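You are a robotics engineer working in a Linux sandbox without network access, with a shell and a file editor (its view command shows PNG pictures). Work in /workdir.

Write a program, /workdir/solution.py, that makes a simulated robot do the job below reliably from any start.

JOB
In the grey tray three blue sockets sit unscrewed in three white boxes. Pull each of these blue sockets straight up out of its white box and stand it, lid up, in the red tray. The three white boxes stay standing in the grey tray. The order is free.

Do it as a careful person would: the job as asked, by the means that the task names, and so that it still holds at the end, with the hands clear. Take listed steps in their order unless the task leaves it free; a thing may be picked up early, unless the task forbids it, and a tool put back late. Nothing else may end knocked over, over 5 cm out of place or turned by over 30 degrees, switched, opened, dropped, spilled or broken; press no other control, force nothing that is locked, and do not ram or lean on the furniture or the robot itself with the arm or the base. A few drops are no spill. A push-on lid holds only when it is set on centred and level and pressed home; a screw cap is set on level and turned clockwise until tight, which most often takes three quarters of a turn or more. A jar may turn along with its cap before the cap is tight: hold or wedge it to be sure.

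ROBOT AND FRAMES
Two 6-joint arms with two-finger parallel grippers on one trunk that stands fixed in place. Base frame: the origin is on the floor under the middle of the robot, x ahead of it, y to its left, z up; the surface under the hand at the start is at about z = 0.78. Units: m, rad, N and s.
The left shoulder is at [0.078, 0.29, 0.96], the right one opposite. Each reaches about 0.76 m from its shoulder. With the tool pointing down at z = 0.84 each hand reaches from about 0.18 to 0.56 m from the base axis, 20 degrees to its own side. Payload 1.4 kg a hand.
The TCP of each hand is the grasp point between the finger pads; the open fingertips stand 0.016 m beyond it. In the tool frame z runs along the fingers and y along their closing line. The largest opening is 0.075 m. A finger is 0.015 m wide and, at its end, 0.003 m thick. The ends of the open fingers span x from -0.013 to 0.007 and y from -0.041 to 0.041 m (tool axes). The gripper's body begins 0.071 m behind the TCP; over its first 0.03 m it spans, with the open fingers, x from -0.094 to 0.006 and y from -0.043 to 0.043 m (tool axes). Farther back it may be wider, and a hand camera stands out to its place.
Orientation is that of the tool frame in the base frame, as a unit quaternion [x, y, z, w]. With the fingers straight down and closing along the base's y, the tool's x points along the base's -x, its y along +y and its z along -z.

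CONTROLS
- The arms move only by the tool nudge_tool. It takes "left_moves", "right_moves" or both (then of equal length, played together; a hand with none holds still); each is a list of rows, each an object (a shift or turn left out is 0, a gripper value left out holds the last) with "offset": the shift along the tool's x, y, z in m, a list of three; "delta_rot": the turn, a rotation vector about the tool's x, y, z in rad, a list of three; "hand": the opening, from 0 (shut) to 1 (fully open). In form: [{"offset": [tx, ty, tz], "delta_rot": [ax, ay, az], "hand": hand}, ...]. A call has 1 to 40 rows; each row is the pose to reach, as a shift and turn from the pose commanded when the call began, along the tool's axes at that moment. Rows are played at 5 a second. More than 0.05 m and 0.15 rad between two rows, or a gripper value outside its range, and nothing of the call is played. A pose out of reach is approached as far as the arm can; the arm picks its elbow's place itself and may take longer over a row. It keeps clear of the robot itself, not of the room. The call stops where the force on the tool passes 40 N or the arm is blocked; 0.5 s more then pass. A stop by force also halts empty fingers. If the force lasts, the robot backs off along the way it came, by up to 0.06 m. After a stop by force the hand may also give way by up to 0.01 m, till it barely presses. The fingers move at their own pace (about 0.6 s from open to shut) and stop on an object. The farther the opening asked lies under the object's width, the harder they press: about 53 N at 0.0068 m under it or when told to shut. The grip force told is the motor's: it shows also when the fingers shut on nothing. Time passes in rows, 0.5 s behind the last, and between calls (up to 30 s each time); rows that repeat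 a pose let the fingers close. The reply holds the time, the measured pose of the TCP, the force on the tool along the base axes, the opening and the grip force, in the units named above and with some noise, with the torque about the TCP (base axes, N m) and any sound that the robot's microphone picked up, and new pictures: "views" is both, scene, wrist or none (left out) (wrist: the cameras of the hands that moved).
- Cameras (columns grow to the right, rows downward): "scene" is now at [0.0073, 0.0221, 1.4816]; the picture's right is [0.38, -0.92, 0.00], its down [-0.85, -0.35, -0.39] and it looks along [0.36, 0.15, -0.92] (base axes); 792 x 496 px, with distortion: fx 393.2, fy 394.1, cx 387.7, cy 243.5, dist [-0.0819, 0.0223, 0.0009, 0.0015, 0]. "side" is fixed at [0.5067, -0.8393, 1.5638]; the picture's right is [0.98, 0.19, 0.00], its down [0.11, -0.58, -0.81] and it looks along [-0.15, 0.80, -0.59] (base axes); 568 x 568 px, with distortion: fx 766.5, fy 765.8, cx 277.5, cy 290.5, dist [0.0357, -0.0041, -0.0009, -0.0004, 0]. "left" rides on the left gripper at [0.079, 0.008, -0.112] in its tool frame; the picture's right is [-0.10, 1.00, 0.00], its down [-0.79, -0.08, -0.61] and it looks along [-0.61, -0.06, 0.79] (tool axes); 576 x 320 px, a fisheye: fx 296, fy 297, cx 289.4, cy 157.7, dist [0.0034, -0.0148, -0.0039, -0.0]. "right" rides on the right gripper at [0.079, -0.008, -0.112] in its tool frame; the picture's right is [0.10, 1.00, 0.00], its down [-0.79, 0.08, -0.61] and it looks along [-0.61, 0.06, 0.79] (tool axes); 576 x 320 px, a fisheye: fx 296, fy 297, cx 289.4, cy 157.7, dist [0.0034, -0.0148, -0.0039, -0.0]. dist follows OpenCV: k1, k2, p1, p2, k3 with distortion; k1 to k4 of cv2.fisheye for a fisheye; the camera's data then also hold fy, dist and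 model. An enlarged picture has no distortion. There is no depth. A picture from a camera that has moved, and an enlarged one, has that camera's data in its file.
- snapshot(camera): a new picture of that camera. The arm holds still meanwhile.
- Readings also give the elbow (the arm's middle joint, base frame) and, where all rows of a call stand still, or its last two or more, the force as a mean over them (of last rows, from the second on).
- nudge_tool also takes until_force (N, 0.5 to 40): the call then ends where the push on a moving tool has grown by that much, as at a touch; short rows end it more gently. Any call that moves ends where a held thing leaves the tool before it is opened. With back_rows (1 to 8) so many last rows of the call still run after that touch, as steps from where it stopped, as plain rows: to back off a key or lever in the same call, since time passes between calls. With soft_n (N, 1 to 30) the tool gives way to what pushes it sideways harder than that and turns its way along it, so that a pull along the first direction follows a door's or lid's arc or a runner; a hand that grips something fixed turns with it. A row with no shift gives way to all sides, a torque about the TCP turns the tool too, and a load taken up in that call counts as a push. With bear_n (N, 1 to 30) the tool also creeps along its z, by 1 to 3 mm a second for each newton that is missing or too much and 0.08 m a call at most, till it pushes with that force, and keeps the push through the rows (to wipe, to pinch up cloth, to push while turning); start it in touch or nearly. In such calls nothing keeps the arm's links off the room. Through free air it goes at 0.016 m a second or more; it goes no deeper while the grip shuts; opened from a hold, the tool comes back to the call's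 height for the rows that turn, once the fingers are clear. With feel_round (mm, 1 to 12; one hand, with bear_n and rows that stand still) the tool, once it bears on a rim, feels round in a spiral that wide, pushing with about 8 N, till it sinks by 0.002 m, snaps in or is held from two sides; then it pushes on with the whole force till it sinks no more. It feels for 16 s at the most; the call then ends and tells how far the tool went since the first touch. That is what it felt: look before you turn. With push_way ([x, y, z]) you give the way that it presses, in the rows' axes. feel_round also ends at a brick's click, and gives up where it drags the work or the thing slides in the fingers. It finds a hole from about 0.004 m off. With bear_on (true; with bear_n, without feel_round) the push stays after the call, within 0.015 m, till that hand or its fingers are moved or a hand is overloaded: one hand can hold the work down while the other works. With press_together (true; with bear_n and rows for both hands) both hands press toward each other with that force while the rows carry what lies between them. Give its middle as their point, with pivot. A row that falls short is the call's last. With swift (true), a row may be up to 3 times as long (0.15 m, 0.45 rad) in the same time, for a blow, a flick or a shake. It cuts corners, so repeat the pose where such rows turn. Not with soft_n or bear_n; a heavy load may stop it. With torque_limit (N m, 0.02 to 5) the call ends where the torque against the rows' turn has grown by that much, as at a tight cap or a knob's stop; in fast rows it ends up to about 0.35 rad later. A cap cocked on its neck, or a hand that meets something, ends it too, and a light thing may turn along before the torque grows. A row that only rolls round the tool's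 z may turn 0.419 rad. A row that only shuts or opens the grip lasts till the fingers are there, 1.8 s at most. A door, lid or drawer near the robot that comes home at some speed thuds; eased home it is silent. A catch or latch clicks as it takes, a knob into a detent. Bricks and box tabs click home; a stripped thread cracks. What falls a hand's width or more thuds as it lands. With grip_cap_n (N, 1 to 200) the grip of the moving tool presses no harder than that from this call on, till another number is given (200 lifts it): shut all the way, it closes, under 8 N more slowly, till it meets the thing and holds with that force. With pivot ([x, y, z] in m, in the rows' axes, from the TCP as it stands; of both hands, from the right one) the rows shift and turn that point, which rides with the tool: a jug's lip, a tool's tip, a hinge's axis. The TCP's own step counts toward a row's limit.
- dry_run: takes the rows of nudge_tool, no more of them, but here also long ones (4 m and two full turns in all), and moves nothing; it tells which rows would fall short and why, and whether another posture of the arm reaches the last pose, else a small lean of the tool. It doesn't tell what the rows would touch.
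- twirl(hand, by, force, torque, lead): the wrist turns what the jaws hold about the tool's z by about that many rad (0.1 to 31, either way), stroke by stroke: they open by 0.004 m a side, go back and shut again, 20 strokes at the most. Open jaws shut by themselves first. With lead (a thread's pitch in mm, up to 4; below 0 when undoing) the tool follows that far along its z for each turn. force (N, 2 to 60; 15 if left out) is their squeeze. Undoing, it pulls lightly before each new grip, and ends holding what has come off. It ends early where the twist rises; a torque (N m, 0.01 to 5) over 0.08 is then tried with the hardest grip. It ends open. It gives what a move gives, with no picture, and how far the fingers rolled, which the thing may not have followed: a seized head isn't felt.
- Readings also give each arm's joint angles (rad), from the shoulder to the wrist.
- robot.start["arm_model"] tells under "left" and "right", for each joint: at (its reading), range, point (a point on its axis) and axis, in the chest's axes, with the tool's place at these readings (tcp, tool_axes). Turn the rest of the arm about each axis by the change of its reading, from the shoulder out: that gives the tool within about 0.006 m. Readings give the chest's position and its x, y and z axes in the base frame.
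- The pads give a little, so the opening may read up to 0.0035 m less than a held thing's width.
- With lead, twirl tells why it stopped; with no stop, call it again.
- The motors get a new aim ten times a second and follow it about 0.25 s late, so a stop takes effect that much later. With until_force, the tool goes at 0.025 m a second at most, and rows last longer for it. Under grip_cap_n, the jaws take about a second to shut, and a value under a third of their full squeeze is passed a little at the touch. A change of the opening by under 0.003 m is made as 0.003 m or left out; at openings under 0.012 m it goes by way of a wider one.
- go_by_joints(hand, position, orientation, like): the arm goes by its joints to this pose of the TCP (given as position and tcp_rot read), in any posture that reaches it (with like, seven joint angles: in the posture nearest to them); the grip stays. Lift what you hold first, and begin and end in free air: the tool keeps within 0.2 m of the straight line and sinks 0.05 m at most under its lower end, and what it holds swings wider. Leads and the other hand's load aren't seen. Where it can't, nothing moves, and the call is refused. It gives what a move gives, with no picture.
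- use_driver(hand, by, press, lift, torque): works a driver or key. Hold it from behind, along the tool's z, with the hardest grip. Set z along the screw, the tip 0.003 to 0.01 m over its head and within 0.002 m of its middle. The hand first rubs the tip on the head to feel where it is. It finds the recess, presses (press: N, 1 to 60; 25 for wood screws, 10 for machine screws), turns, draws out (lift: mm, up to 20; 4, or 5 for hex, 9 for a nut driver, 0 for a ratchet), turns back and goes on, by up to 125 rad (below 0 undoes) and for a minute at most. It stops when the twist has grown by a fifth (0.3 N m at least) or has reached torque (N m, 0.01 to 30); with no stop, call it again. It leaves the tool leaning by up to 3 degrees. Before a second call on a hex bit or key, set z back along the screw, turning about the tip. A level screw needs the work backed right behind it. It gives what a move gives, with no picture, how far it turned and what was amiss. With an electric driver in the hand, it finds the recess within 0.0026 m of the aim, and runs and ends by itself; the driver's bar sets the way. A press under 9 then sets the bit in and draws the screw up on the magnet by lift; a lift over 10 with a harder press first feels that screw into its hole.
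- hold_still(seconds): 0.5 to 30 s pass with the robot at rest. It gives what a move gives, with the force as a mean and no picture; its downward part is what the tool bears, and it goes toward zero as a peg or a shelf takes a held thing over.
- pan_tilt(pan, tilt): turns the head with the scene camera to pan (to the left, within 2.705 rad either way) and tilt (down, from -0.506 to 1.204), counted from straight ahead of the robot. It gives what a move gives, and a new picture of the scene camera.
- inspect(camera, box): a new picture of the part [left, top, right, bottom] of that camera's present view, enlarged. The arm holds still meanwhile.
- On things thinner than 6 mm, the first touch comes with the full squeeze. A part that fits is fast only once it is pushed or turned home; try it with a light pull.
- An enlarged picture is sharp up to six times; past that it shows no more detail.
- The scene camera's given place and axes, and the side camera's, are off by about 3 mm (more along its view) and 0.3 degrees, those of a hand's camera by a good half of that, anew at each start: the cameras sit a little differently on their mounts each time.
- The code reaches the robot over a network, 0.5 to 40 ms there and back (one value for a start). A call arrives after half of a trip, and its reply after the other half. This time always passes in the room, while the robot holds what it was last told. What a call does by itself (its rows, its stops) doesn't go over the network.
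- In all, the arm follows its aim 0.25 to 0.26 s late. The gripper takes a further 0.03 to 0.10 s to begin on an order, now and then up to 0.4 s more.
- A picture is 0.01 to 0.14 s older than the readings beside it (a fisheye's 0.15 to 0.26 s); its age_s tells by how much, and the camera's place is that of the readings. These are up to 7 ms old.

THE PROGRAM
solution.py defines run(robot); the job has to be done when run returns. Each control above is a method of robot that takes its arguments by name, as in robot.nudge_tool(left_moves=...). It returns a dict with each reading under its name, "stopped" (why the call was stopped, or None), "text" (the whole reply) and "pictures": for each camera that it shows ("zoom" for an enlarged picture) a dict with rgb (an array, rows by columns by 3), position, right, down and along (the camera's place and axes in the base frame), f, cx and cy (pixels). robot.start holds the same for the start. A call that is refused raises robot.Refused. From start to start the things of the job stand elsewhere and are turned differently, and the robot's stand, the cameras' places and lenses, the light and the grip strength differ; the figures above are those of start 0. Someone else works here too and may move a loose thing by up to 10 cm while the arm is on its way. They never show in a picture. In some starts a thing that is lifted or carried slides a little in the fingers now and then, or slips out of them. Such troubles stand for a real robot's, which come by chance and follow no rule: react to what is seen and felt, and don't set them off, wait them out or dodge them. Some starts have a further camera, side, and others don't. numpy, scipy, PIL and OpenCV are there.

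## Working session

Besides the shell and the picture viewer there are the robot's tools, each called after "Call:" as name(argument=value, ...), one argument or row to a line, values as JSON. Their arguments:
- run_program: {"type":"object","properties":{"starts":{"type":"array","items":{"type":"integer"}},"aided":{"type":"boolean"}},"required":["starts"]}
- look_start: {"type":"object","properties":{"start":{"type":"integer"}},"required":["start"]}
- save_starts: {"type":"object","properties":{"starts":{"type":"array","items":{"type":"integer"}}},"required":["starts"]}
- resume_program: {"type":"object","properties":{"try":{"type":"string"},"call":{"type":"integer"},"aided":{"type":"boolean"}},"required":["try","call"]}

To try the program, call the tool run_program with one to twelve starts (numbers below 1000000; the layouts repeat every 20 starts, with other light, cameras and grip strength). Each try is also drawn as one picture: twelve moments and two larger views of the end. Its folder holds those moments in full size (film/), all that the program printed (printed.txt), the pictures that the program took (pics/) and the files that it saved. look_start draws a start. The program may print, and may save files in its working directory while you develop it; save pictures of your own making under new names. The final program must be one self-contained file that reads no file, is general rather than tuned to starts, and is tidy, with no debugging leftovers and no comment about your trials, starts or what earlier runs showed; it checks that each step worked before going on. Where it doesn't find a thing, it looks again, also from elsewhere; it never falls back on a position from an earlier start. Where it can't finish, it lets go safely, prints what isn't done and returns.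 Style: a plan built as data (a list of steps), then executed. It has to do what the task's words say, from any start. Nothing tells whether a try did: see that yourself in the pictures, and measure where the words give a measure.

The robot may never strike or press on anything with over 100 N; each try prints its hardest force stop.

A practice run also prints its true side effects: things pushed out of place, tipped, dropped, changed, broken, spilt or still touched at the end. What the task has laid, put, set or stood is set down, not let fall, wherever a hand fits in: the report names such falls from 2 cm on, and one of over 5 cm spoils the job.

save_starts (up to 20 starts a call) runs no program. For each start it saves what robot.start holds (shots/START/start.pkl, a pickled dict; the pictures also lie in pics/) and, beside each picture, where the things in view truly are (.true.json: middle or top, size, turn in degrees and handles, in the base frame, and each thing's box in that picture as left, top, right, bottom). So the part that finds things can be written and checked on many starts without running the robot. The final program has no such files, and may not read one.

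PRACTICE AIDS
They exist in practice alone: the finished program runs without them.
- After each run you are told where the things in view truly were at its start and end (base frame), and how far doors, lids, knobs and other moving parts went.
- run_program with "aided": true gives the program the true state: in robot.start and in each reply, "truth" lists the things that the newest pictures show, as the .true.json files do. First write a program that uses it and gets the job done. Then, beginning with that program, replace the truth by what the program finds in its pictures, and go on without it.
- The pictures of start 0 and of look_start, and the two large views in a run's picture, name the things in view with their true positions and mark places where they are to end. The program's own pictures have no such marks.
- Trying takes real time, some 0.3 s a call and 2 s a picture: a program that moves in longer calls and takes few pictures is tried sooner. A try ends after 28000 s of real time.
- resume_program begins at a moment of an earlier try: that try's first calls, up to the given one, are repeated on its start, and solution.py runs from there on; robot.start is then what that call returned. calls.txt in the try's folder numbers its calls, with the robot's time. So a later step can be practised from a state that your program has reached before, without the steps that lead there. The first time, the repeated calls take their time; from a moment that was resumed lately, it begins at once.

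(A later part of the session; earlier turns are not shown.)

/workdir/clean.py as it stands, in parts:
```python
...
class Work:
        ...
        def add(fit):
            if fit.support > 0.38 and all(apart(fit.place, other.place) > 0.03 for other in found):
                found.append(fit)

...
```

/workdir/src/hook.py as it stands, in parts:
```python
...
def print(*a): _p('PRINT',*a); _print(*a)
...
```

```bash
cd /workdir; cat -n src/c_job.py
```

```text
     1	
     2	
     3	# ---------------------------------------------------------------- choosing grips and places
     4	
     5	PAD = np.array([1, 0, 11]) * MM     # the point between the pads that lies on the lid's axis
     6	TIP_HEIGHT = 6.6 * MM               # fingertips over the flange's underside: clear of its top
     7	LID_WIDTH = 43 * MM
     8	CARRY_Z = BOXED_Z + FOOT + 17 * MM  # a carried socket's foot passes over the empty boxes
     9	CORNERS = np.array([(20, 20), (20, -20), (-20, 20), (-20, -20)])
    10	
    11	
    12	def grip_on(yaw, tilt):
    13	    """The tool's pose, in a socket's frame, with the pads on the sides of the lid."""
    14	    turned = tool_pose((0, 0, 0), yaw, tilt)
    15	    pad, tip = apply(turned, [PAD, TIP])
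    16	    return tool_pose((-pad[0], -pad[1], TIP_HEIGHT - tip[2]), yaw, tilt)
    17	
    18	
    19	def heading_of(tool):
    20	    """The level direction in which a tool tilts, square to its fingers' closing line."""
    21	    return np.arctan2(-tool[0, 1], tool[1, 1])
    22	
    23	
    24	def drawn_back(tool, height):
    25	    """The tool's pose after going back along the fingers until it is so much higher."""
    26	    return tool @ pose((0, 0, height / tool[2, 2]))
    27	
    28	
    29	def aligned(place, like, period):
    30	    """A symmetric thing's pose, turned by whole periods to be nearest to another."""
    31	    turn = yaw_of(inverse(place) @ like)
    32	    return place @ upright((0, 0, 0), turn - wrap(turn, period))
    33	
    34	
    35	def outside_by(points, half_x, half_y, radius):
    36	    """The signed distance of points from a rounded rectangle."""
    37	    over = np.abs(points) - (half_x - radius, half_y - radius)
    38	    return np.linalg.norm(np.maximum(over, 0), axis=-1) + np.minimum(over.max(axis=-1), 0) - radius
    39	
    40	
    41	def flange_gaps(places):
    42	    """The gaps (mm) from the flanges' corners to the tray's wall and to the other sockets.
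    43	
    44	    Each place is x, y (mm) and yaw in the tray's frame.
    45	    """
    46	    turns = [np.array([[np.cos(yaw), np.sin(yaw)], [-np.sin(yaw), np.cos(yaw)]]) for yaw in places[:, 2]]
    47	    corners = [CORNERS @ turn + place[:2] for place, turn in zip(places, turns)]
    48	    gaps = [[-outside_by(points, 76.6, 51.6, 9.6) - 5] for points in corners]
    49	    for first, second in itertools.permutations(range(len(places)), 2):
    50	        local = (corners[first] - places[second, :2]) @ turns[second].T
    51	        between = np.min([outside_by(local, *size) for size in ((25, 25, 5), (26.7, 11, 1), (11, 26.7, 1))],
    52	                         axis=0) - 5
    53	        gaps[first].append(between)
    54	        gaps[second].append(between)
    55	    return [np.concatenate(group) for group in gaps]
    56	
    57	
    58	def arrangements(tray, standing):
    59	    """Ways to fit the missing sockets between those in the tray: (least gap, their poses).
    60	
    61	    Three only fit with room to spare as two in the corners of one long side and one,
    62	    turned, in the middle of the other; that pattern is adapted to what stands there.
    63	    """
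    64	    fixed = np.reshape([[*place[:2, 3] / MM, yaw_of(place)]
    65	                        for place in (inverse(tray) @ socket for socket in standing)], (-1, 3))
    66	    scale = np.array([1, 1, 0.04])
    67	
    68	    def gaps(free):
    69	        return np.concatenate(flange_gaps(np.vstack([fixed, free.reshape(-1, 3) * scale]))[len(fixed):])
    70	
    71	    found = []
    72	    for side, turn in itertools.product((1, -1), (35, 55)):
    73	        pattern = np.array([(-48.5, 23.3 * side, 0), (48.5, 23.3 * side, 0), (0, -16 * side, turn * DEG)])
    74	        for seed in itertools.combinations(pattern / scale, SOCKETS - len(fixed)):
    75	            if all(np.linalg.norm(new[:2] - old[:2]) > 30 for new in seed for old in fixed):
    76	                best = minimize(lambda free: np.logaddexp.reduce(-gaps(free) / 0.4), np.ravel(seed),
    77	                                method="SLSQP", options={"maxiter": 30}).x
    78	                found.append((gaps(best).min() * MM,
    79	                              [upright((x * MM, y * MM, STANDING_Z - RIM_Z), yaw)
    80	                               for x, y, yaw in best.reshape(-1, 3) * scale]))
    81	    return found
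    82	
    83	
    84	def room_between(tray, standing):
    85	    """The gap that is left all round when the missing sockets are added."""
    86	    return max((room for room, _ in arrangements(tray, standing)), default=-1)
    87	
    88	
    89	def next_slots(tray, standing):
    90	    """The roomiest poses, in the tray's frame, for the next socket: far corners first."""
    91	    found = arrangements(tray, standing)
    92	    enough = max([room - 0.4 * MM for room, _ in found] + [0])
    93	    slots = [slot for room, places in found if room > enough for slot in places]
    94	    slots = [slot for slot in slots if abs(slot[0, 3]) > 30 * MM] or slots
    95	    farthest = max(((tray @ slot)[0, 3] for slot in slots), default=0)
    96	    return [slot for slot in slots if (tray @ slot)[0, 3] > farthest - 2 * MM]
    97	
    98	
    99	def slack_of(arm, goals):
   100	    """The least slack of the arm's joints over some tool poses."""
   101	    angles, least = arm.zero, np.inf
   102	    for goal in goals:
   103	        angles = arm.solve(goal, angles)
   104	        if angles is None:
   105	            return -1.0
   106	        least = min(least, arm.slack(angles))
   107	    return least
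   108	
   109	
   110	def slot_options(arm, held, tray, slots):
   111	    """The slots, by quarter turns, that a socket held so can reach: (cost, slot, tool pose)."""
   112	    options = []
   113	    for slot, quarter in itertools.product(slots, range(4)):
   114	        slot = slot @ upright((0, 0, 0), quarter * np.pi / 2)
   115	        tool = tray @ slot @ inverse(held)
   116	        heading = heading_of(tool)
   117	        if abs(heading) < 80 * DEG:
   118	            slack = slack_of(arm, [tool, raised(tool, 0.06)])
   119	            if slack > 0.2:
   120	                options.append((abs(heading + arm.sign * 20 * DEG) / 4 - min(slack, 0.6), slot, tool))
   121	    return sorted(options, key=lambda option: option[0])
   122	
   123	
   124	@dataclass
   125	class Job:
   126	    """One socket's way into the tray. The steps fill it in as they go."""
   127	    socket: np.ndarray
   128	    arm: Arm = None
   129	    grip: np.ndarray = None     # the tool in the socket's frame
   130	    held: np.ndarray = None     # the socket in the tool's frame
   131	    tray: np.ndarray = None     # the red tray, as the hand camera has it
   132	    slot: np.ndarray = None     # the socket's place in the tray's frame
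   133	    width: float = LID_WIDTH    # what the fingers close on
   134	    aside: np.ndarray = None    # where a fallen socket is to be put on the table
   135	    setbacks: int = 0
   136	
   137	    @property
   138	    def carried(self):
   139	        """The socket's pose while it is held."""
   140	        return self.arm.place @ self.held
   141	
   142	    def tool_for(self, socket):
   143	        return socket @ inverse(self.held)
   144	
   145	    def over_slot(self, height):
   146	        return self.tool_for(self.tray @ raised(self.slot, height))
   147	
   148	
   149	def choose_grip(arms, socket, others, tray, slots):
   150	    """The arm and the grip that reach both the socket and a slot with ease and little tilt."""
   151	    options = []
   152	    for arm, flip, yaw in itertools.product(arms, (0, 180), (0, 15, -15, 30, -30)):
   153	        if abs(wrap(yaw_of(socket) + (flip + yaw) * DEG + arm.sign * 20 * DEG)) > 85 * DEG:
   154	            continue
   155	        for tilt in range(16, 54, 3):
   156	            grip = grip_on((flip + yaw) * DEG, tilt * DEG)
   157	            tool = socket @ grip
   158	            slack = slack_of(arm, [tool, drawn_back(tool, 0.045), raised(tool, 0.055)])
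   159	            if slack > 0.2:
   160	                fingers = apply(tool, [(0, sign * 42 * MM, 0) for sign in (1, -1)])
   161	                crowded = any(np.linalg.norm(fingers - other[:3, 3], axis=1).min() < 42 * MM
   162	                              for other in others)
   163	                effort = (tilt + 0.4 * abs(yaw)) * DEG + crowded - min(slack, 0.4)
   164	                options += [(effort + cost / 3, arm, grip, end)
   165	                            for cost, _, end in slot_options(arm, inverse(grip), tray, slots)]
   166	            if slack > 0.4:
   167	                break
   168	    for _, arm, grip, end in sorted(options, key=lambda option: option[0]):
   169	        if arm.clears_body(end):
   170	            return arm, grip
   171	    raise Trouble("no arm reaches both this socket and the red tray")
   172	
   173	
   174	# ---------------------------------------------------------------- righting a fallen socket
   175	
   176	FALLEN = 30 * DEG
   177	LYING = 66 * DEG        # the lean of a socket that rests on its foot and an edge of its flange
   178	SWING_HEIGHT = 0.08
   179	
   180	
   181	def righting_grips():
   182	    """Grips across the flange and on the foot: (the tool in the socket's frame, the width)."""
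   183	    grips = []
   184	    for yaw, tilt in itertools.product(range(0, 360, 90), range(-120, 121, 10)):
   185	        turned = tool_pose((0, 0, 0), yaw * DEG, tilt * DEG)
   186	        touch = np.r_[-10 * turned[:2, 2], 1] * MM
   187	        grips.append((pose(touch - apply(turned, PAD)) @ turned, 50.5 * MM))
   188	    flipped = pose((0, 0, 3.3 * MM), (np.pi, 0, 0))
   189	    return grips + [(flipped @ grip_on(yaw * DEG, tilt * DEG), 35.5 * MM)
   190	                    for yaw in range(0, 360, 30) for tilt in (20, 30, 40, 50)]
   191	
   192	
   193	def hand_points(width):
   194	    """Points on the fingers, opened for a width, the body and the camera, in the tool frame."""
   195	    side = width / MM / 2 + 10
   196	    lines = [((6, side, 16), (6, 43, -71)), ((-6, side, 16), (-94, 43, -71)),
   197	             ((-94, 43, -101), (6, 43, -101)), ((-94, 43, -71), (-94, 0, -71)), ((60, 20, -90), (100, 20, -120))]
   198	    points = np.vstack([np.linspace(start, end, 12) for start, end in lines]) * MM
   199	    return np.vstack([points, points * (1, -1, 1)])
   200	
   201	
   202	def headroom(points, tray, things):
   203	    """The least height of points over the table, the red tray's rim and upright things."""
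   204	    ground = np.full(len(points), TABLE_Z + 9 * MM)
   205	    ground[np.abs(outside_by(apply(inverse(tray), points)[:, :2], 0.0785, 0.0535, 0.011)) < 7 * MM] = RIM_Z
   206	    for thing in things:
   207	        near = outside_by(apply(inverse(thing), points)[:, :2], 30 * MM, 30 * MM, 8 * MM) < 0
   208	        ground[near] = np.maximum(ground[near], thing[2, 3] + LID_TOP)
   209	    return (points[:, 2] - ground).min()
   210	
   211	
   212	def resting_places(grip, spot):
   213	    """Poses at a spot for a socket held so: (cost, pose).
   214	
   215	    Upright is best. Else it is laid down with its lid toward the robot, to be taken again.
   216	    """
   217	    for heading, tilt in itertools.product(range(-120, 121, 30), range(-55, 56, 5)):
   218	        place = tool_pose(spot, heading * DEG, tilt * DEG) @ inverse(grip)
   219	        lean, effort = lean_of(place), (abs(heading) / 6 + abs(tilt)) * DEG
   220	        if lean < DEG or LYING - 7 * DEG < lean < LYING + 21 * DEG:
   221	            away = abs(np.arctan2(place[1, 2], -place[0, 2]))
   222	            place[:3, 3] = spot
   223	            yield (effort + (lean > DEG) * (3 + away + abs(lean - LYING)),
   224	                   raised(place, TABLE_Z - underside(place)))
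   225	
   226	
   227	def choose_righting(arms, socket, spots, tray, things):
   228	    """How to take a fallen socket and put it better: (arm, grip, width, its new pose)."""
   229	    options = []
   230	    for grip, width in righting_grips():
   231	        tool, points = socket @ grip, hand_points(width)
   232	        if tool[2, 2] > -np.cos(55 * DEG):
   233	            continue
   234	        room = min(headroom(apply(drawn_back(tool, up), points), tray, things) for up in (0, 0.01, 0.02, 0.04))
   235	        for arm in arms if room > 0 else ():
   236	            slack = slack_of(arm, [tool, drawn_back(tool, 0.06), raised(tool, SWING_HEIGHT)])
   237	            if slack > 0.1:
   238	                effort = np.pi - lean_of(tool) + 2 * abs(tool[2, 1]) - 60 * min(room, 0.01) - min(slack, 0.4)
   239	                options += [(effort + cost, arm, grip, width, place)
   240	                            for cost, place in resting_places(grip, spots[arm])]
   241	    for _, arm, grip, width, place in sorted(options, key=lambda option: option[0]):
   242	        end = place @ grip
   243	        if (headroom(apply(end, hand_points(width)), tray, things) > 0
   244	                and slack_of(arm, [end, raised(end, SWING_HEIGHT)]) > 0.15
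   245	                and arm.clears_body(end) and arm.clears_body(socket @ grip)):
   246	            return arm, grip, width, place
   247	    raise Trouble("no hand can get at the fallen socket")
   248	
   249	
   250	# ---------------------------------------------------------------- the work
   251	
   252	# Head pan, head tilt and how far aside the hands wait, for the first and for further looks.
   253	VIEWPOINTS = [(0.0, 1.0, 0.33), (0.25, 0.9, 0.42), (-0.25, 1.1, 0.42)]
   254	ASKEW = 7 * DEG
   255	ATTEMPTS = 14
   256	TRIES_AT_A_SPOT = 4
   257	
   258	
   259	class Work:
   260	    """What is known about the table, and the steps that a plan is made of."""
   261	
   262	    def __init__(self, robot):
   263	        self.robot = robot
   264	        self.arms = [Arm(robot, side) for side in ("left", "right")]
   265	        self.tray = None
   266	        self.waiting, self.standing, self.boxes = [], [], []
   267	        self.in_hand = None         # the job whose socket is off the ground
   268	        self.overview = None        # the head's latest picture with both hands out of the way
   269	        self.tried = []             # where the sockets stood that a hand went for
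   270	
   271	    # looking with the head
   272	
   273	    def head_zoom(self, wide, point, radius):
   274	        half = min(wide.focal * radius / np.linalg.norm(point - wide.eye), wide.size[1] // 2)
   275	        reply = self.robot.inspect(camera="scene", box=wide.box_round(point, half))
   276	        return View(reply["pictures"]["zoom"], wide.gains)
   277	
   278	    def find_tray(self, wide):
   279	        """Find the red tray; returns the enlarged view of it."""
   280	        rough = locate_tray(wide)
   281	        if rough.support < 0.3:
   282	            return None
   283	        view = self.head_zoom(wide, rough.place[:3, 3], 0.14)
< truncated lines 284-384 >
... tray, where the hand camera has the tray."""
   385	        shift = np.eye(4) if job.tray is None else job.tray @ inverse(self.tray)
   386	        return [shift @ place for place in self.standing]
   387	
   388	    def see_held(self, job):
   389	        """Check that the socket is still in the fingers, and how it sits there."""
   390	        if not job.arm.holding:
   391	            raise Trouble("the socket has left the fingers")
   392	        seen = self.see_socket(job.arm, job.carried, doubt_of(5, 5, 10, 10), 5 * MM, self.neighbours(job))
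   393	        job.held = inverse(job.arm.place) @ seen
   394	
   395	    def see_tray(self, job, doubt, reach):
   396	        steps = (0, -reach, reach) if reach > 5 * MM else (0,)
   397	        guesses = [job.tray @ pose((x, y, 0)) for x in steps for y in steps]
   398	        fit = best_fit(TRAY, job.arm.snapshot(), guesses, doubt, reach)
   399	        if fit.support < 0.18:
   400	            raise Trouble("the hand camera does not show the red tray where it should be")
   401	        return fit.place
   402	
   403	    # steps
   404	
   405	    def claim(self, job):
   406	        """Take the socket as the latest survey has it."""
   407	        if not self.waiting:
   408	            raise Trouble("a socket is not to be seen")
   409	        job.socket = min(self.waiting, key=lambda place: apart(place, job.socket))
   410	        self.tried.append(job.socket)
   411	        self.waiting = [place for place in self.waiting if place is not job.socket]
   412	
   413	    def approach(self, job):
   414	        """Choose hand and grip, go over the socket and find it with the hand camera."""
   415	        if lean_of(job.socket) > FALLEN:
   416	            raise Trouble("a socket has fallen over")
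   417	        setting = self.waiting + self.standing, self.tray, next_slots(self.tray, self.standing)
   418	        arm, job.grip = choose_grip(self.arms, job.socket, *setting)
   419	        job.arm = arm
   420	        arm.glide(drawn_back(job.socket @ job.grip, 0.045))
   421	        view = arm.snapshot()
   422	        guesses = [job.socket] + [pose(spot - (0, 0, LID_TOP / 2) - job.socket[:3, 3]) @ job.socket
   423	                                  for spot in blue_spots(view, job.socket[2, 3] + LID_TOP / 2)]
   424	        guesses = [guess for guess in guesses if apart(guess, job.socket) < 0.035]
   425	        rough = best_fit(SOCKET, view, guesses, doubt_of(20, 20, 5, 10), 8 * MM)
   426	        seen = self.see_socket(arm, rough.place, doubt_of(10, 10, 5, 10), 4 * MM)
   427	        job.socket = aligned(job.socket, seen, np.pi)
   428	        if lean_of(job.socket) > ASKEW:
   429	            job.socket[:3, :3] = seen[:3, :3]
   430	        arm.anchor(seen, job.socket)
   431	        _, job.grip = choose_grip([arm], job.socket, *setting)
   432	
   433	    def reach_down(self, job):
   434	        """Bring the open fingers down beside the lid."""
   435	        arm = job.arm
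   436	        arm.go(drawn_back(job.socket @ job.grip, 0.03), 0.015)
   437	        if any(apart(place, job.socket) < 0.085 for place in self.waiting + self.standing):
   438	            arm.set_fingers(LID_WIDTH + 15 * MM)
   439	        arm.glide(raised(job.socket @ job.grip, 2 * MM), 0.008)
   440	
   441	    def grip(self, job):
   442	        """Centre the fingers on the socket by the hand camera and shut them."""
   443	        arm = job.arm
   444	        for _ in range(4):
   445	            job.socket = self.see_socket(arm, job.socket, doubt_of(5, 5, 3, 5), 5 * MM, self.neighbours(job))
   446	            goal = job.socket @ job.grip
   447	            miss = np.abs(gap(arm.place, goal)[:3]).max()
   448	            if arm.trim(goal, doubt_of(1.3, 1.1, 1, 1.5)) and miss < 4 * MM:
   449	                break
   450	        else:
   451	            raise Trouble("the fingers do not come to the socket")
   452	        job.held = inverse(arm.place) @ job.socket
   453	        arm.set_fingers(0)
   454	        if abs(arm.opening - job.width) > 0.05 * job.width:
   455	            raise Trouble("the fingers did not close on the socket as planned")
   456	
   457	    def pull(self, job):
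   458	        """Pull the socket straight up and check that its box has stayed behind."""
   459	        arm, start = job.arm, job.arm.place
   460	        shade = shade_under(arm.view, job.socket)
   461	        self.in_hand = job
   462	        arm.go(raised(start, CARRY_Z - job.socket[2, 3]), 0.005)
   463	        self.see_held(job)
   464	        boxed = lean_of(job.socket) < ASKEW and job.socket[2, 3] > BOXED_Z - 8 * MM
   465	        if boxed and shade_under(arm.view, job.carried) > 0.85 * shade:
   466	            arm.go(start, 0.005)
   467	            self.in_hand = None
   468	            raise Trouble("the box came up with the socket")
   469	
   470	    def travel(self, job, goal):
   471	        """Carry the socket level to a pose, and higher if a waiting socket is near the way."""
   472	        start = job.carried
   473	        way = [moved(start, share * gap(start, goal)) for share in np.linspace(0, 1, 12)]
   474	        height = max([CARRY_Z] + [place[2, 3] + CARRY_Z - BOXED_Z + LID_TOP for place in self.waiting
   475	                                  if any(apart(place, point) < 0.058 for point in way)])
   476	        if start[2, 3] < height - 5 * MM:
   477	            job.arm.go(raised(job.arm.place, height - start[2, 3]), 0.008)
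   478	        job.arm.go(job.tool_for(raised(goal, height - goal[2, 3])), 0.02)
   479	
   480	    def carry(self, job):
   481	        """Carry the socket over the red tray and find the tray with the hand camera."""
   482	        arm = job.arm
   483	        if any(map(self.in_tray, self.waiting)):
   484	            raise Trouble("another socket is in the way in the red tray")
   485	        job.tray = self.tray
   486	        options = slot_options(arm, job.held, job.tray, next_slots(job.tray, self.standing))
   487	        job.slot = next((slot for _, slot, tool in options if arm.clears_body(tool)), None)
   488	        if job.slot is None:
   489	            raise Trouble("this grip reaches no free place in the red tray")
   490	        self.travel(job, upright(job.tray[:3, 3] - (0.01, 0, 0), yaw_of(job.tray @ job.slot)))
   491	        arm.anchor(self.see_tray(job, doubt_of(10, 4, 1, 2), 10 * MM), job.tray)
   492	        self.see_held(job)
   493	
   494	    def lower(self, job):
   495	        """Bring the socket over its slot and half way down; look at tray and socket again."""
   496	        job.arm.go(job.over_slot(job.carried[2, 3] - STANDING_Z), 0.015)
   497	        job.arm.go(job.over_slot(LID_TOP + 5 * MM), 0.008)
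   498	        job.tray = self.see_tray(job, doubt_of(2, 1.5, 0.3, 0.7), 4 * MM)
   499	        self.see_held(job)
   500	
   501	    def stand(self, job):
   502	        """Line the flange up just above its neighbours and stand the socket on the floor."""
   503	        arm = job.arm
   504	        arm.go(job.over_slot(7 * MM), 0.004, doubt_of(1.2, 2.5, 1, 1))
   505	        job.tray = self.see_tray(job, doubt_of(1.5, 1, 0.2, 0.5), 3 * MM)
   506	        arm.trim(job.over_slot(7 * MM), doubt_of(0.8, 2.5, 0.8, 0.7))
   507	        arm.go(job.over_slot(0.3 * MM), 0.003, doubt_of(0.8, 1.5, 1, 0.8))
   508	        if not arm.holding:
   509	            raise Trouble("the socket has left the fingers")
   510	
   511	    def release(self, job):
   512	        """Open a little. If the flange has come to rest on something, stand it anew."""
   513	        arm = job.arm
   514	        for retries in (2, 1, 0):
   515	            before = job.carried
   516	            arm.set_fingers(LID_WIDTH + 11 * MM)
   517	            self.in_hand = None
   518	            job.socket = self.see_socket(arm, before, doubt_of(3, 3, 3, 3), 3 * MM, self.neighbours(job))
   519	            axis = (inverse(job.tray) @ job.socket)[:2, 2]
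   520	            if np.linalg.norm(axis) < 1.6 * DEG or not retries:
   521	                break
   522	            job.slot = pose((*unit(axis) * 1.2 * MM, 0)) @ job.slot
   523	            self.grip(job)
   524	            self.in_hand = job
   525	            arm.glide(raised(arm.place, 5 * MM), 0.004)
   526	            self.see_held(job)
   527	            self.stand(job)
   528	        self.withdraw(arm)
   529	
   530	    def confirm(self, job):
   531	        """Check from above that the socket stands in the red tray."""
   532	        self.survey()
   533	        if not any(apart(place, self.tray @ job.slot) < 0.02 for place in self.standing):
   534	            raise Trouble("the socket does not stand in its place in the red tray")
   535	
   536	    def approach_fallen(self, job):
   537	        """Go over a fallen socket, see how it lies and bring the open fingers round it."""
   538	        others = self.standing + [place for place in self.waiting if lean_of(place) < FALLEN]
   539	        setting = {arm: self.free_spot(arm) for arm in self.arms}, self.tray, self.boxes + others
   540	        arm, grip, _, _ = choose_righting(self.arms, job.socket, *setting)
   541	        arm.sweep(drawn_back(job.socket @ grip, 0.06))
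   542	        guesses = [moved(job.socket, np.r_[0, 0, 0, x, y, 0] * 25 * DEG) for x in (-1, 0, 1) for y in (-1, 0, 1)]
   543	        fit = locate_socket(arm.zoom(job.socket[:3, 3], 0.075), guesses, doubt_of(20, 15, 20, 20), 12 * MM, others)
   544	        if fit.support < 0.2:
   545	            raise Trouble("the hand camera does not show the fallen socket clearly")
   546	        job.socket = pose(job.socket[:3, 3] - fit.place[:3, 3]) @ fit.place
   547	        arm.anchor(fit.place, job.socket)
   548	        job.arm, job.grip, job.width, job.aside = choose_righting([arm], job.socket, *setting)
   549	        arm.sweep(drawn_back(job.socket @ job.grip, 0.06))
   550	        arm.go(drawn_back(job.socket @ job.grip, 0.04), 0.01)
   551	        arm.anchor(self.see_socket(arm, job.socket, doubt_of(10, 10, 4, 4), 8 * MM, others), job.socket)
   552	        arm.set_fingers(job.width + 15 * MM)
   553	        arm.go(drawn_back(job.socket @ job.grip, 0.025), 0.008)
   554	        arm.glide(drawn_back(job.socket @ job.grip, 2 * MM), 0.006)
   555	
   556	    def set_aside(self, job):
   557	        """Swing the socket over its spot on the table, lower it until it rests and let go."""
   558	        arm, goal = job.arm, job.tool_for(job.aside)
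   559	        arm.glide(raised(arm.place, max(job.aside[2, 3] + SWING_HEIGHT - job.carried[2, 3], MM)), 0.01)
   560	        arm.sweep(raised(goal, SWING_HEIGHT))
   561	        arm.go(raised(goal, 12 * MM), 0.012)
   562	        for depth in np.arange(-4, 13, 4) * MM:
   563	            arm.glide(raised(goal, -depth), 0.004)
   564	            if arm.place[2, 3] > goal[2, 3] - depth + 3 * MM:
   565	                break
   566	        arm.set_fingers(FULL_OPENING)
   567	        self.in_hand = None
   568	        self.withdraw(arm)
   569	
   570	    # getting out of trouble
   571	
   572	    def withdraw(self, arm):
   573	        """Let go, rise clear of the lids and open fully."""
   574	        if arm.opening < LID_WIDTH + 9 * MM:
   575	            arm.set_fingers(LID_WIDTH + 11 * MM)
   576	        path = arm.line(raised(arm.place, 0.045), 0.008) or arm.line(drawn_back(arm.place, 0.045), 0.008)
   577	        if path:
   578	            arm.follow(path)
   579	        arm.set_fingers(FULL_OPENING)
   580	
   581	    def free_spot(self, arm):
   582	        """A point on bare table at an arm's side, well off the red tray."""
   583	        spots = [np.array([x, arm.sign * y, TABLE_Z]) for x in (0.38, 0.42, 0.46) for y in (0.26, 0.3, 0.34)]
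   584	        return min(spots, key=lambda spot: clutter_at(self.overview, spot)
   585	                   + 500 * max(0.25 - apart(pose(spot), self.tray), 0))
   586	
   587	    def back_off(self, for_good=False):
   588	        """Clear the head's view. A held socket is kept at first, then put on the table."""
   589	        job = self.in_hand
   590	        if job and job.arm.holding:
   591	            job.setbacks += 1
   592	            if job.aside is None:
   593	                spot = upright(self.free_spot(job.arm) + (0, 0, FOOT), -heading_of(job.grip))
   594	                self.travel(job, spot)
   595	                job.aside = spot if for_good or job.setbacks > 1 else None
   596	            if job.aside is not None:
   597	                self.set_aside(job)
   598	        if job and not job.arm.holding:
   599	            self.in_hand = None
   600	        for arm in self.arms:
   601	            if arm.parked_at is None and not (self.in_hand and self.in_hand.arm is arm):
   602	                self.withdraw(arm)
   603	                arm.park(VIEWPOINTS[0][2])
   604	
   605	
   606	def make_plan(work):
   607	    """The steps that are left: a held socket first, then those in the way, then the nearest.
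   608	
   609	    The plan ends where a fallen socket has been put on the table: it has to be found anew.
   610	    """
   611	    fetch = (work.claim, work.approach, work.reach_down, work.grip, work.pull)
   612	    place = (work.carry, work.lower, work.stand, work.release, work.confirm)
   613	    right = (work.claim, work.approach_fallen, work.grip, work.pull, work.set_aside)
   614	
   615	    def tries(socket):
   616	        return sum(apart(socket, other) < 0.015 for other in work.tried)
   617	
   618	    plan = [(step, work.in_hand) for step in place] if work.in_hand else []
   619	    for socket in sorted(work.waiting, key=lambda place: (not work.in_tray(place), tries(place) // 2, place[0, 3])):
   620	        job, fallen = Job(socket), lean_of(socket) > FALLEN
   621	        if tries(socket) < TRIES_AT_A_SPOT:
   622	            plan += [(step, job) for step in (right if fallen else fetch + place)]
   623	            if fallen:
   624	                break
   625	        elif work.in_tray(socket):
   626	            break
   627	    return plan
   628	
   629	
   630	def run(robot):
   631	    work = Work(robot)
   632	    for _ in range(ATTEMPTS):
   633	        try:
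   634	            work.back_off()
   635	            work.survey()
   636	            plan = make_plan(work)
   637	            for step, job in plan:
   638	                step(job)
   639	            if not plan or len(work.standing) == SOCKETS:
   640	                break
   641	        except (Trouble, robot.Refused) as trouble:
   642	            print(f"Looking again: {trouble}.")
   643	    try:
   644	        work.back_off(for_good=True)
   645	    except (Trouble, robot.Refused) as trouble:
   646	        print(f"The hands could not be cleared: {trouble}.")
   647	    missing = SOCKETS - len(work.standing)
   648	    print(f"Not done: {missing} of the {SOCKETS} sockets do not stand in the red tray." if missing
   649	          else f"Done: the {SOCKETS} sockets stand in the red tray.")
```

```bash
cd /workdir; sed -n 270,402p src/c_job.py; cat src/hook.py src/x2.py src/ed.py
```

```text
    # looking with the head

    def head_zoom(self, wide, point, radius):
        half = min(wide.focal * radius / np.linalg.norm(point - wide.eye), wide.size[1] // 2)
        reply = self.robot.inspect(camera="scene", box=wide.box_round(point, half))
        return View(reply["pictures"]["zoom"], wide.gains)

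    def find_tray(self, wide):
        """Find the red tray; returns the enlarged view of it."""
        rough = locate_tray(wide)
        if rough.support < 0.3:
            return None
        view = self.head_zoom(wide, rough.place[:3, 3], 0.14)
        fine = fit_outline(TRAY, view, rough.place, doubt_of(10, 10, 1, 5), 5 * MM)
        if fine.support < 0.35:
            return None
        tray = settled(view, fine.place, RIM_Z)
        self.tray = tray if self.tray is None else aligned(tray, self.tray, np.pi)
        return view

    def in_tray(self, place):
        return outside_by((inverse(self.tray) @ place)[:2, 3], 0.07, 0.045, 0) < 0

    def upright_at(self, view, spot):
        """The socket at a blue spot, if it sits in a box or stands on its foot."""
        fit = locate_upright(view, spot)
        if lean_of(fit.place) > ASKEW or fit.support < 0.72:
            return Fit(fit.place, 0)
        place = settled(view, fit.place, STANDING_Z)
        if not self.in_tray(place) and fit.place[2, 3] > (STANDING_Z + BOXED_Z) / 2 - 2 * MM:
            place = settled(view, fit.place, BOXED_Z)
        return Fit(place, fit.support)

    def find_sockets(self, wide, views):
        """The sockets that are in the arms' range and in no hand."""
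        def in_range(view):
            return [spot for spot in blue_spots(view, BOXED_Z)
                    if 0.15 < spot[0] < 0.75 and abs(spot[1]) < 0.46 - 0.7 * max(spot[0] - 0.5, 0)]

        def unseen(spots):
            return [spot for spot in spots if not any(view.shows(spot, 70) for view in views)]

        spots = in_range(wide)
        for spot in spots:
            if unseen([spot]):
                group = [other for other in unseen(spots) if np.linalg.norm(other - spot) < 0.17]
                views.append(self.head_zoom(wide, np.mean(group, axis=0), 0.17))
        spots = [(view, spot) for view in views for spot in in_range(view) if view.shows(spot, 60)
                 and not (self.in_hand and apart(pose(spot), self.in_hand.carried) < 0.07)]
        found = []

        def add(fit):
            if fit.support > 0.38 and all(apart(fit.place, other.place) > 0.03 for other in found):
                found.append(fit)

        for fit in sorted((self.upright_at(*seen) for seen in spots), key=lambda fit: -fit.support):
            add(fit)
        for view, spot in spots:
            if len(found) + bool(self.in_hand) < SOCKETS and all(apart(pose(spot), fit.place) > 0.035 for fit in found):
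                add(locate_fallen(view, spot, [fit.place for fit in found]))
        return found[:SOCKETS - bool(self.in_hand)]

    def sort_sockets(self, sockets):
        """A socket is done if it stands in the red tray and leaves room for the rest."""
        standing = [place for place in sockets if self.in_tray(place) and lean_of(place) < ASKEW]
        while 0 < len(standing) < SOCKETS and room_between(self.tray, standing) < 0.6 * MM:
            standing = max(map(list, itertools.combinations(standing, len(standing) - 1)),
                           key=lambda rest: room_between(self.tray, rest))
        self.standing = standing
        self.waiting = [place for place in sockets if not any(place is other for other in standing)]
        self.boxes += [place for place in sockets if abs(place[2, 3] - BOXED_Z) < MM and lean_of(place) < DEG
                       and all(apart(place, box) > 0.01 for box in self.boxes)]

    def survey(self):
        """Look over the table, from elsewhere too if the tray or a socket is not clearly seen."""
        looks = []
        for pan, tilt, side_y in VIEWPOINTS:
            for arm in self.arms:
                if not (self.in_hand and self.in_hand.arm is arm):
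                    arm.park(side_y)
                    if not arm.calibrated and arm.opening > FULL_OPENING - MM:
                        arm.calibrate()
            picture = self.robot.pan_tilt(pan=pan, tilt=tilt)["pictures"]["scene"]
            wide = View(picture, white_balance(picture))
            self.overview = self.overview if self.in_hand else wide
            view = self.find_tray(wide)
            if view:
                looks.append((self.tray, self.find_sockets(wide, [view])))
                if sum(fit.support > 0.72 for fit in looks[-1][1]) + bool(self.in_hand) == SOCKETS:
                    break
        if not looks:
            raise Trouble("the red tray is not to be seen")
        self.tray, fits = max(looks, key=lambda look: sum(fit.support for fit in look[1]))
        self.sort_sockets([fit.place for fit in fits])

    # looking with a hand

    def see_socket(self, arm, guess, doubt, reach, others=()):
        """Fit a socket in an enlarged picture of the hand camera.

        It is taken to be as guessed unless another pose fits clearly better.
        """
        view = arm.zoom(guess[:3, 3], 45 * MM + reach)
        guesses = [guess, guess @ upright((0, 0, 0), np.pi)]
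        fit = best_fit(SOCKET, view, guesses, doubt, reach, others)
        close = best_fit(SOCKET, view, guesses, doubt_of(0.2, 0.2, 0.1, 0.1), 0, others)
        if close.support > 0.93 * fit.support:
            fit = close
        if fit.support < 0.3:
            raise Trouble("the hand camera does not show the socket where it should be")
        return aligned(fit.place, guess, np.pi)

    def neighbours(self, job):
        """The sockets in the red tray, where the hand camera has the tray."""
        shift = np.eye(4) if job.tray is None else job.tray @ inverse(self.tray)
        return [shift @ place for place in self.standing]

    def see_held(self, job):
        """Check that the socket is still in the fingers, and how it sits there."""
        if not job.arm.holding:
            raise Trouble("the socket has left the fingers")
        seen = self.see_socket(job.arm, job.carried, doubt_of(5, 5, 10, 10), 5 * MM, self.neighbours(job))
        job.held = inverse(job.arm.place) @ seen

    def see_tray(self, job, doubt, reach):
        steps = (0, -reach, reach) if reach > 5 * MM else (0,)
        guesses = [job.tray @ pose((x, y, 0)) for x in steps for y in steps]
        fit = best_fit(TRAY, job.arm.snapshot(), guesses, doubt, reach)
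        if fit.support < 0.18:
            raise Trouble("the hand camera does not show the red tray where it should be")
        return fit.place



# ======== development hooks
import pickle, time as _t, sys, traceback
_TR=[]; _CALLS=[]
def _p(*a): _TR.append(' '.join(str(x) for x in a))
def _g(d): return np.r_[d[:3]*1000,d[3:]/DEG].round(1).tolist()
class _Rec:
    def __init__(s,r): s.r=r; s.start=r.start; s.Refused=r.Refused
    def __getattr__(s,n):
        def f(**k):
            try: o=getattr(s.r,n)(**k)
            except s.Refused as e: _p('REFUSED',n,e); _CALLS.append((n,k,str(e))); raise
            _CALLS.append((n,k,o))
            pass
            ex={a:b for a,b in o.items() if not a.startswith(('left_','right_','chest','head')) and a not in('time','text','pictures','truth','stopped','arm_model','taken') and 'joints allow' not in a and 'times; it' not in a}
            if ex or o.get('stopped'): _p('   !!',len(_CALLS),n,o.get('stopped'),ex)
            return o
        return f
def _wrap(cls,name,after=None,before=None):
    o=getattr(cls,name)
    def f(s,*a,**k):
        n=len(_CALLS)
        if before: before(s,*a)
        r=o(s,*a,**k)
        if after: after(s,r,len(_CALLS)-n,*a)
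        return r
    f.__name__=name
    setattr(cls,name,f)
_wrap(Arm,'glide',lambda s,r,n,g,*a:_p('  glide',len(_CALLS),s.side[0],_g(gap(s.place,g))))
_wrap(Arm,'trim',lambda s,r,n,g,*a:n and _p('  trim x',n,_g(gap(s.place,g))))
_wrap(Arm,'set_fingers',lambda s,r,n,o:_p('  fingers',round(o,3),s.opening,s.grip_force,'fr',(s.friction.T*1000).round(0).tolist()))
_wrap(Arm,'calibrate',lambda s,r,n:_p('  calibrate',s.side,s.calibrated,(s.mount[:3,3]*1000).round(1)))
_wrap(Arm,'anchor',lambda s,r,n,seen,known:_p('  anchor',_g(gap(known,seen)),'E',_g(gap(np.eye(4),s.error))))
_SUP=[0]
_fo=fit_outline
def fit_outline(*a):
    r=_fo(*a); _SUP.append(round(r.support,2)); return r
_wrap(Work,'see_socket',lambda s,r,n,arm,g,*a:_p('  see_socket',len(_CALLS),_SUP[-4:],_g(gap(g,r)),'tip',(apply(inverse(r)@arm.place,TIP)*1000).round(1)))
_wrap(Work,'see_tray',lambda s,r,n,job,*a:_p('  see_tray',len(_CALLS),_SUP[-1],_g(gap(job.tray,r))))
def _xy(P): return [round(P[0,3]*1000,1),round(P[1,3]*1000,1),round(P[2,3]*1000),round(yaw_of(P)/DEG,1)]+([f'lean{lean_of(P)/DEG:.0f}'] if lean_of(P)>.01 else [])
_su=shade_under
def shade_under(*a):
    r=_su(*a); _p('  shade',round(r)); return r
_wrap(Work,'survey',lambda s,r,n:_p('survey tray',s.tray is not None and _xy(s.tray),'waiting',[_xy(p) for p in s.waiting],'standing',[_xy(inverse(s.tray)@p) for p in s.standing]))
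_wrap(Work,'back_off',before=lambda s,*a:_p('BACKOFF',len(_CALLS),bool(s.in_hand)))
for _n in('approach','approach_fallen','set_aside','grip','pull','carry','lower','stand','release','confirm'):
    _wrap(Work,_n,before=lambda s,job,_n=_n:_p(_n.upper(),'call',len(_CALLS),(job.arm.side,'tilt',round(180-lean_of(job.grip)/DEG),'yaw',round(yaw_of(job.grip)/DEG)) if _n=='grip' else _xy(job.slot) if _n=='stand' else ''))
_wrap(Work,'release',lambda s,r,n,job:_p('  MISS',_g(gap(job.tray@job.slot,job.socket))))
_cr=choose_righting
def choose_righting(*a):
    r=_cr(*a); T=a[1]@r[1]; E=r[3]@r[1]
    f=lambda T:(round(heading_of(T)/DEG),round(180-lean_of(T)/DEG),T[:3,2].round(2).tolist())
    _p('  righting',_xy(a[1]),a[1][:3,2].round(2),r[0].side,r[2],'pick',f(T),'end',f(E),_xy(r[3]),r[3][:3,2].round(2)); return r
_ls=locate_socket
def locate_socket(v,g,*a):
    r=_ls(v,g,*a)
    if len(g)>3: _p('  locate',len(_CALLS),round(r.support,2),_xy(r.place),r.place[:3,2].round(2))
    return r
_run=run
_print=print
def print(*a): _p('PRINT',*a); _print(*a)
def run(robot):
    t=_t.process_time()
    try: _run(_Rec(robot))
    except Exception: _p(traceback.format_exc()); _print(traceback.format_exc()[-600:])
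    finally:
        _p('calls',len(_CALLS),'cpu',round(_t.process_time()-t),'time',[c[2].get('time') for c in _CALLS if isinstance(c[2],dict) and 'time' in c[2]][-1:])
        open('trace.txt','w').write('\n'.join(_TR).replace('np.float64','').replace('(','').replace(')','').replace(',','')+'\n')
        pickle.dump((robot.start,_CALLS),open('log.pkl','wb'))

# ---- injected troubles (development only)
import random
_rnd=random.Random(int(1e4*abs(0)))
_state=dict(step='',n=0,done=False)
def _seed(robot): return int(sum(abs(v) for v in robot.start['pictures']['scene']['position'])*1e6)%9973
_send=Arm.send
def send(s,commands,**more):
    if not _state['done'] and _state['n']==_state['job'] and _state['step']==_state['when'] and len(commands)>5 and s.holding:
        _state['done']=True
        mv=s.moves(commands); rows=mv[s.side+'_moves']; k=int(_state['share']*len(rows))
        for i,r in enumerate(rows):
            if i>=k: r['hand']=0.68 if i<k+3 else 0
        rows=rows[:k+3]
        _p('INJECT drop',_state,k); r=s.robot.nudge_tool(**{s.side+'_moves':rows}); s.read(r); s.command=commands[len(rows)-1]
        _send(s,[s.command]*4,hand=0)
        raise Trouble('injected slip')
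    return _send(s,commands,**more)
Arm.send=send
for _n in('approach','pull','carry','lower','stand'):
    _wrap(Work,_n,before=lambda s,job,_n=_n:_state.update(step=_n,n=_state['n']+(_n=='approach')))
_run0=_run
def _run(robot):
    _rnd.seed(_seed(robot))
    _state.update(job=_rnd.choice([1,1,2,3]),when=_rnd.choice(['pull','carry','carry','carry','lower']),share=_rnd.uniform(0.15,0.8))
    _run0(robot)
def edit(f,*pairs):
    s=open('/workdir/src/'+f).read()
    for a,b in zip(pairs[::2],pairs[1::2]):
        assert s.count(a)==1,(f,s.count(a),a[:70]); s=s.replace(a,b)
    open('/workdir/src/'+f,'w').write(s)
def between(f,start,end,new):
    s=open('/workdir/src/'+f).read(); assert s.count(start)==1,(start,s.count(start))
    i=s.index(start); j=s.index(end,i) if end else len(s)
    open('/workdir/src/'+f,'w').write(s[:i]+new+s[j:])
```

```bash
cd /workdir; f=$(ls runs/017_start149/trace.txt runs/017_start149/*/trace.txt 2>/dev/null | head -1); echo $f; grep -n -E "^[A-Za-z]|anchor|see_tray|!!|MISS|trim" $f | cut -c1-210 | sed -n 1,200p | awk 'NR>8' | head -90; python - <<'E'
import glob,re,numpy as np
A=[];T=[]
for f in glob.glob('runs/01[124]_*/**/trace.txt',recursive=True):
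    step='';seen=set();side=None;k=0
    for l in open(f):
        if l[0]!=' ': step=l.split()[0]; k=0
        if l.startswith('  glide'): side=l.split()[2]
        if l.startswith('  anchor'):
            v=[float(x) for x in re.findall(r'-?\d+\.\d+',l)][:6]
            A.append((step,side in seen,v)); seen.add(side)
        if l.startswith('  see_tray'):
            T.append((step,float(l.split()[2])))
for st,an in (('APPROACH',False),('APPROACH',True),('CARRY',True)):
    v=np.abs([a[2] for a in A if a[0]==st and a[1]==an]); print(st,an,len(v),v.max(0),np.percentile(v,90,axis=0).round(1))
for st in('CARRY','LOWER','STAND'):
    v=[t[1] for t in T if t[0]==st]; print(st,len(v),np.percentile(v,[0,5,25,50,100]))
E
```

```text
runs/017_start149/trace.txt
19:  trim x 2 [0.4 0.5 -0.2 0.2 -0.1 -0.2]
22:CARRY call 20 
23:   !! 21 dry_run None {'every row is in reach': ''}
25:  see_tray 23 0.45 [-2.3 5.5 1.7 -0.4 0.0 0.3]
26:  anchor [-2.3 5.5 1.7 -0.4 0.0 0.3] E [-1.0 -17.6 7.6 3.8 2.4 -1.6]
28:LOWER call 24 
31:  see_tray 27 0.47 [2.3 -2.3 -0.7 -0.2 -0.3 -0.1]
33:STAND call 28 [-48.7 -23.3 -3 -89.3]
35:  trim x 1 [-0.7 -0.3 -0.7 -0.2 0.0 0.2]
36:  see_tray 31 0.46 [0.4 0.2 1.0 -0.0 -0.2 -0.2]
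38:RELEASE call 32 
42:  MISS [0.8 0.0 -0.3 0.2 -0.0 -0.1]
43:CONFIRM call 36 
44:survey tray [356.3 30.6 810 103.0] waiting [[565.3 -86.9 825 0.0] [566.0 66.9 825 -0.2]] standing [[-48.8 -24.3 -3 -89.3]]
45:APPROACH call 40 
46:   !! 41 dry_run None {'every row is in reach': ''}
49:  anchor [4.9 -9.8 1.4 -0.1 -0.8 -0.4] E [3.2 -8.2 7.0 3.5 3.2 -1.9]
50:   !! 45 dry_run None {'every row is in reach': ''}
52:  trim x 1 [-0.2 -0.5 -1.3 -0.3 0.3 -0.0]
54:GRIP call 48 'right' 'tilt' 28 'yaw' 180
56:  trim x 2 [1.2 1.1 1.0 0.2 0.2 0.2]
58:PULL call 52 
61:  trim x 1 [-1.0 -0.5 -0.3 0.1 -0.2 -0.0]
64:CARRY call 55 
65:   !! 56 dry_run None {'every row is in reach': ''}
66:INJECT drop {'step': 'carry' 'n': 2 'done': True 'job': 2 'when': 'carry' 'share': 0.5874383152059183} 11
67:PRINT Looking again: injected slip.
68:BACKOFF 58 True
71:survey tray [356.1 30.5 810 102.8] waiting [[566.1 67.0 825 -0.2] [429.7 8.2 825 18.6]] standing [[-48.1 -20.0 -3 -89.1]]
72:APPROACH call 65 
73:   !! 66 dry_run None {'every row is in reach': ''}
76:PRINT Looking again: something is no longer where the survey showed it.
77:BACKOFF 69 False
79:survey tray [356.1 30.5 810 102.8] waiting [[566.1 67.0 825 -0.2] [429.6 8.1 825 18.6]] standing [[-48.1 -20.0 -3 -89.0]]
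80:APPROACH call 75 
81:   !! 76 dry_run None {'every row is in reach': ''}
84:PRINT Looking again: something is no longer where the survey showed it.
85:BACKOFF 79 False
87:survey tray [356.1 30.5 810 102.8] waiting [[566.1 67.0 825 -0.2] [429.6 8.1 825 18.7]] standing [[-48.1 -20.0 -3 -89.1]]
88:APPROACH call 85 
89:   !! 86 dry_run None {'every row is in reach': ''}
92:  anchor [-0.2 -8.5 6.1 -3.9 -1.3 1.8] E [1.2 5.5 4.9 -2.2 1.3 3.7]
93:   !! 90 dry_run None {'every row is in reach': ''}
96:GRIP call 92 'left' 'tilt' 31 'yaw' 180
98:  trim x 6 [0.7 -0.2 0.3 0.1 -0.1 0.0]
100:PULL call 100 
103:  trim x 1 [-0.5 0.2 -0.6 -0.0 -0.1 -0.0]
106:CARRY call 103 
107:   !! 104 dry_run None {'every row is in reach': ''}
110:  see_tray 107 0.35 [-9.4 -6.8 1.1 -0.7 0.6 0.1]
111:  anchor [-9.4 -6.8 1.1 -0.7 0.6 0.1] E [-6.4 9.0 10.7 -2.7 0.5 4.1]
113:LOWER call 108 
116:  see_tray 111 0.3 [2.3 2.1 -1.9 -0.2 0.3 0.0]
118:STAND call 112 [49.1 -23.8 -3 -90.5]
120:  see_tray 114 0.35 [1.0 0.1 0.1 -0.2 0.1 0.1]
121:  trim x 1 [0.6 -0.2 0.4 -0.3 0.0 0.1]
123:  trim x 2 [-0.1 -0.4 -0.4 -0.2 -0.1 -0.1]
124:RELEASE call 118 
128:  MISS [-0.1 0.0 0.5 0.2 0.1 0.1]
129:CONFIRM call 122 
130:survey tray [356.1 30.5 810 102.9] waiting [[428.9 10.4 825 21.0]] standing [[49.5 -23.7 -3 89.5] [-48.2 -20.1 -3 -89.1]]
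131:APPROACH call 125 
132:   !! 126 dry_run None {'every row is in reach': ''}
135:PRINT Looking again: something is no longer where the survey showed it.
136:BACKOFF 129 False
138:survey tray [356.1 30.5 810 102.9] waiting [[428.9 10.4 825 21.0]] standing [[49.6 -23.7 -3 89.5] [-48.1 -20.1 -3 -89.1]]
139:APPROACH call 134 
140:   !! 135 dry_run None {'every row is in reach': ''}
143:  anchor [5.9 3.0 -13.4 -1.0 -9.9 -0.3] E [-16.2 0.5 -1.9 -7.3 9.3 4.8]
144:   !! 139 dry_run None {'every row is in reach': ''}
148:GRIP call 142 'left' 'tilt' 16 'yaw' 180
150:  trim x 1 [0.2 0.0 -0.9 0.1 0.2 0.0]
152:  trim x 2 [1.3 -0.3 0.9 -0.3 -0.2 -0.2]
154:PULL call 148 
159:CARRY call 150 
160:   !! 151 dry_run None {'every row is in reach': ''}
162:  see_tray 153 0.26 [0.9 0.1 10.5 1.8 -0.4 -3.2]
163:  anchor [0.9 0.1 10.5 1.8 -0.4 -3.2] E [-10.3 3.2 6.5 -7.0 8.6 1.2]
165:LOWER call 154 
168:  see_tray 157 0.3 [3.3 -2.8 -1.7 0.0 0.1 0.4]
170:STAND call 158 [2.8 16.7 -3 -127.3]
172:  see_tray 160 0.32 [1.1 -1.9 -0.7 -0.0 0.2 -0.1]
173:  trim x 7 [-1.5 2.2 -2.1 0.3 0.2 0.2]
175:  trim x 7 [-7.2 7.1 -8.1 1.1 1.3 0.2]
176:RELEASE call 175 
179:GRIP call 177 'left' 'tilt' 16 'yaw' 180
181:  trim x 4 [1.1 -1.1 0.4 0.1 0.2 -0.1]
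183:  trim x 4 [1.1 -1.0 0.2 0.2 0.2 0.0]
187:STAND call 190 [2.4 15.5 -3 -127.3]
189:  trim x 2 [-1.1 -0.4 -0.4 0.1 0.5 -0.0]
APPROACH False 32 [ 8.1 15.6 11.7  4.6  5.9  4.4] [ 5.7 12.2  8.1  3.6  3.1  3.3]
APPROACH True 23 [ 9.2 11.9  4.7  1.8  1.9  0.9] [5.3 9.7 3.5 1.2 0.8 0.4]
CARRY True 54 [ 9.9 12.8  6.1  3.4  1.9  1.3] [6.2 7.7 3.4 1.2 1.  0.5]
CARRY 54 [0.25   0.2765 0.3    0.37   0.52  ]
LOWER 30 [0.25   0.2745 0.3025 0.415  0.51  ]
STAND 78 [0.25   0.2785 0.35   0.45   0.79  ]
```

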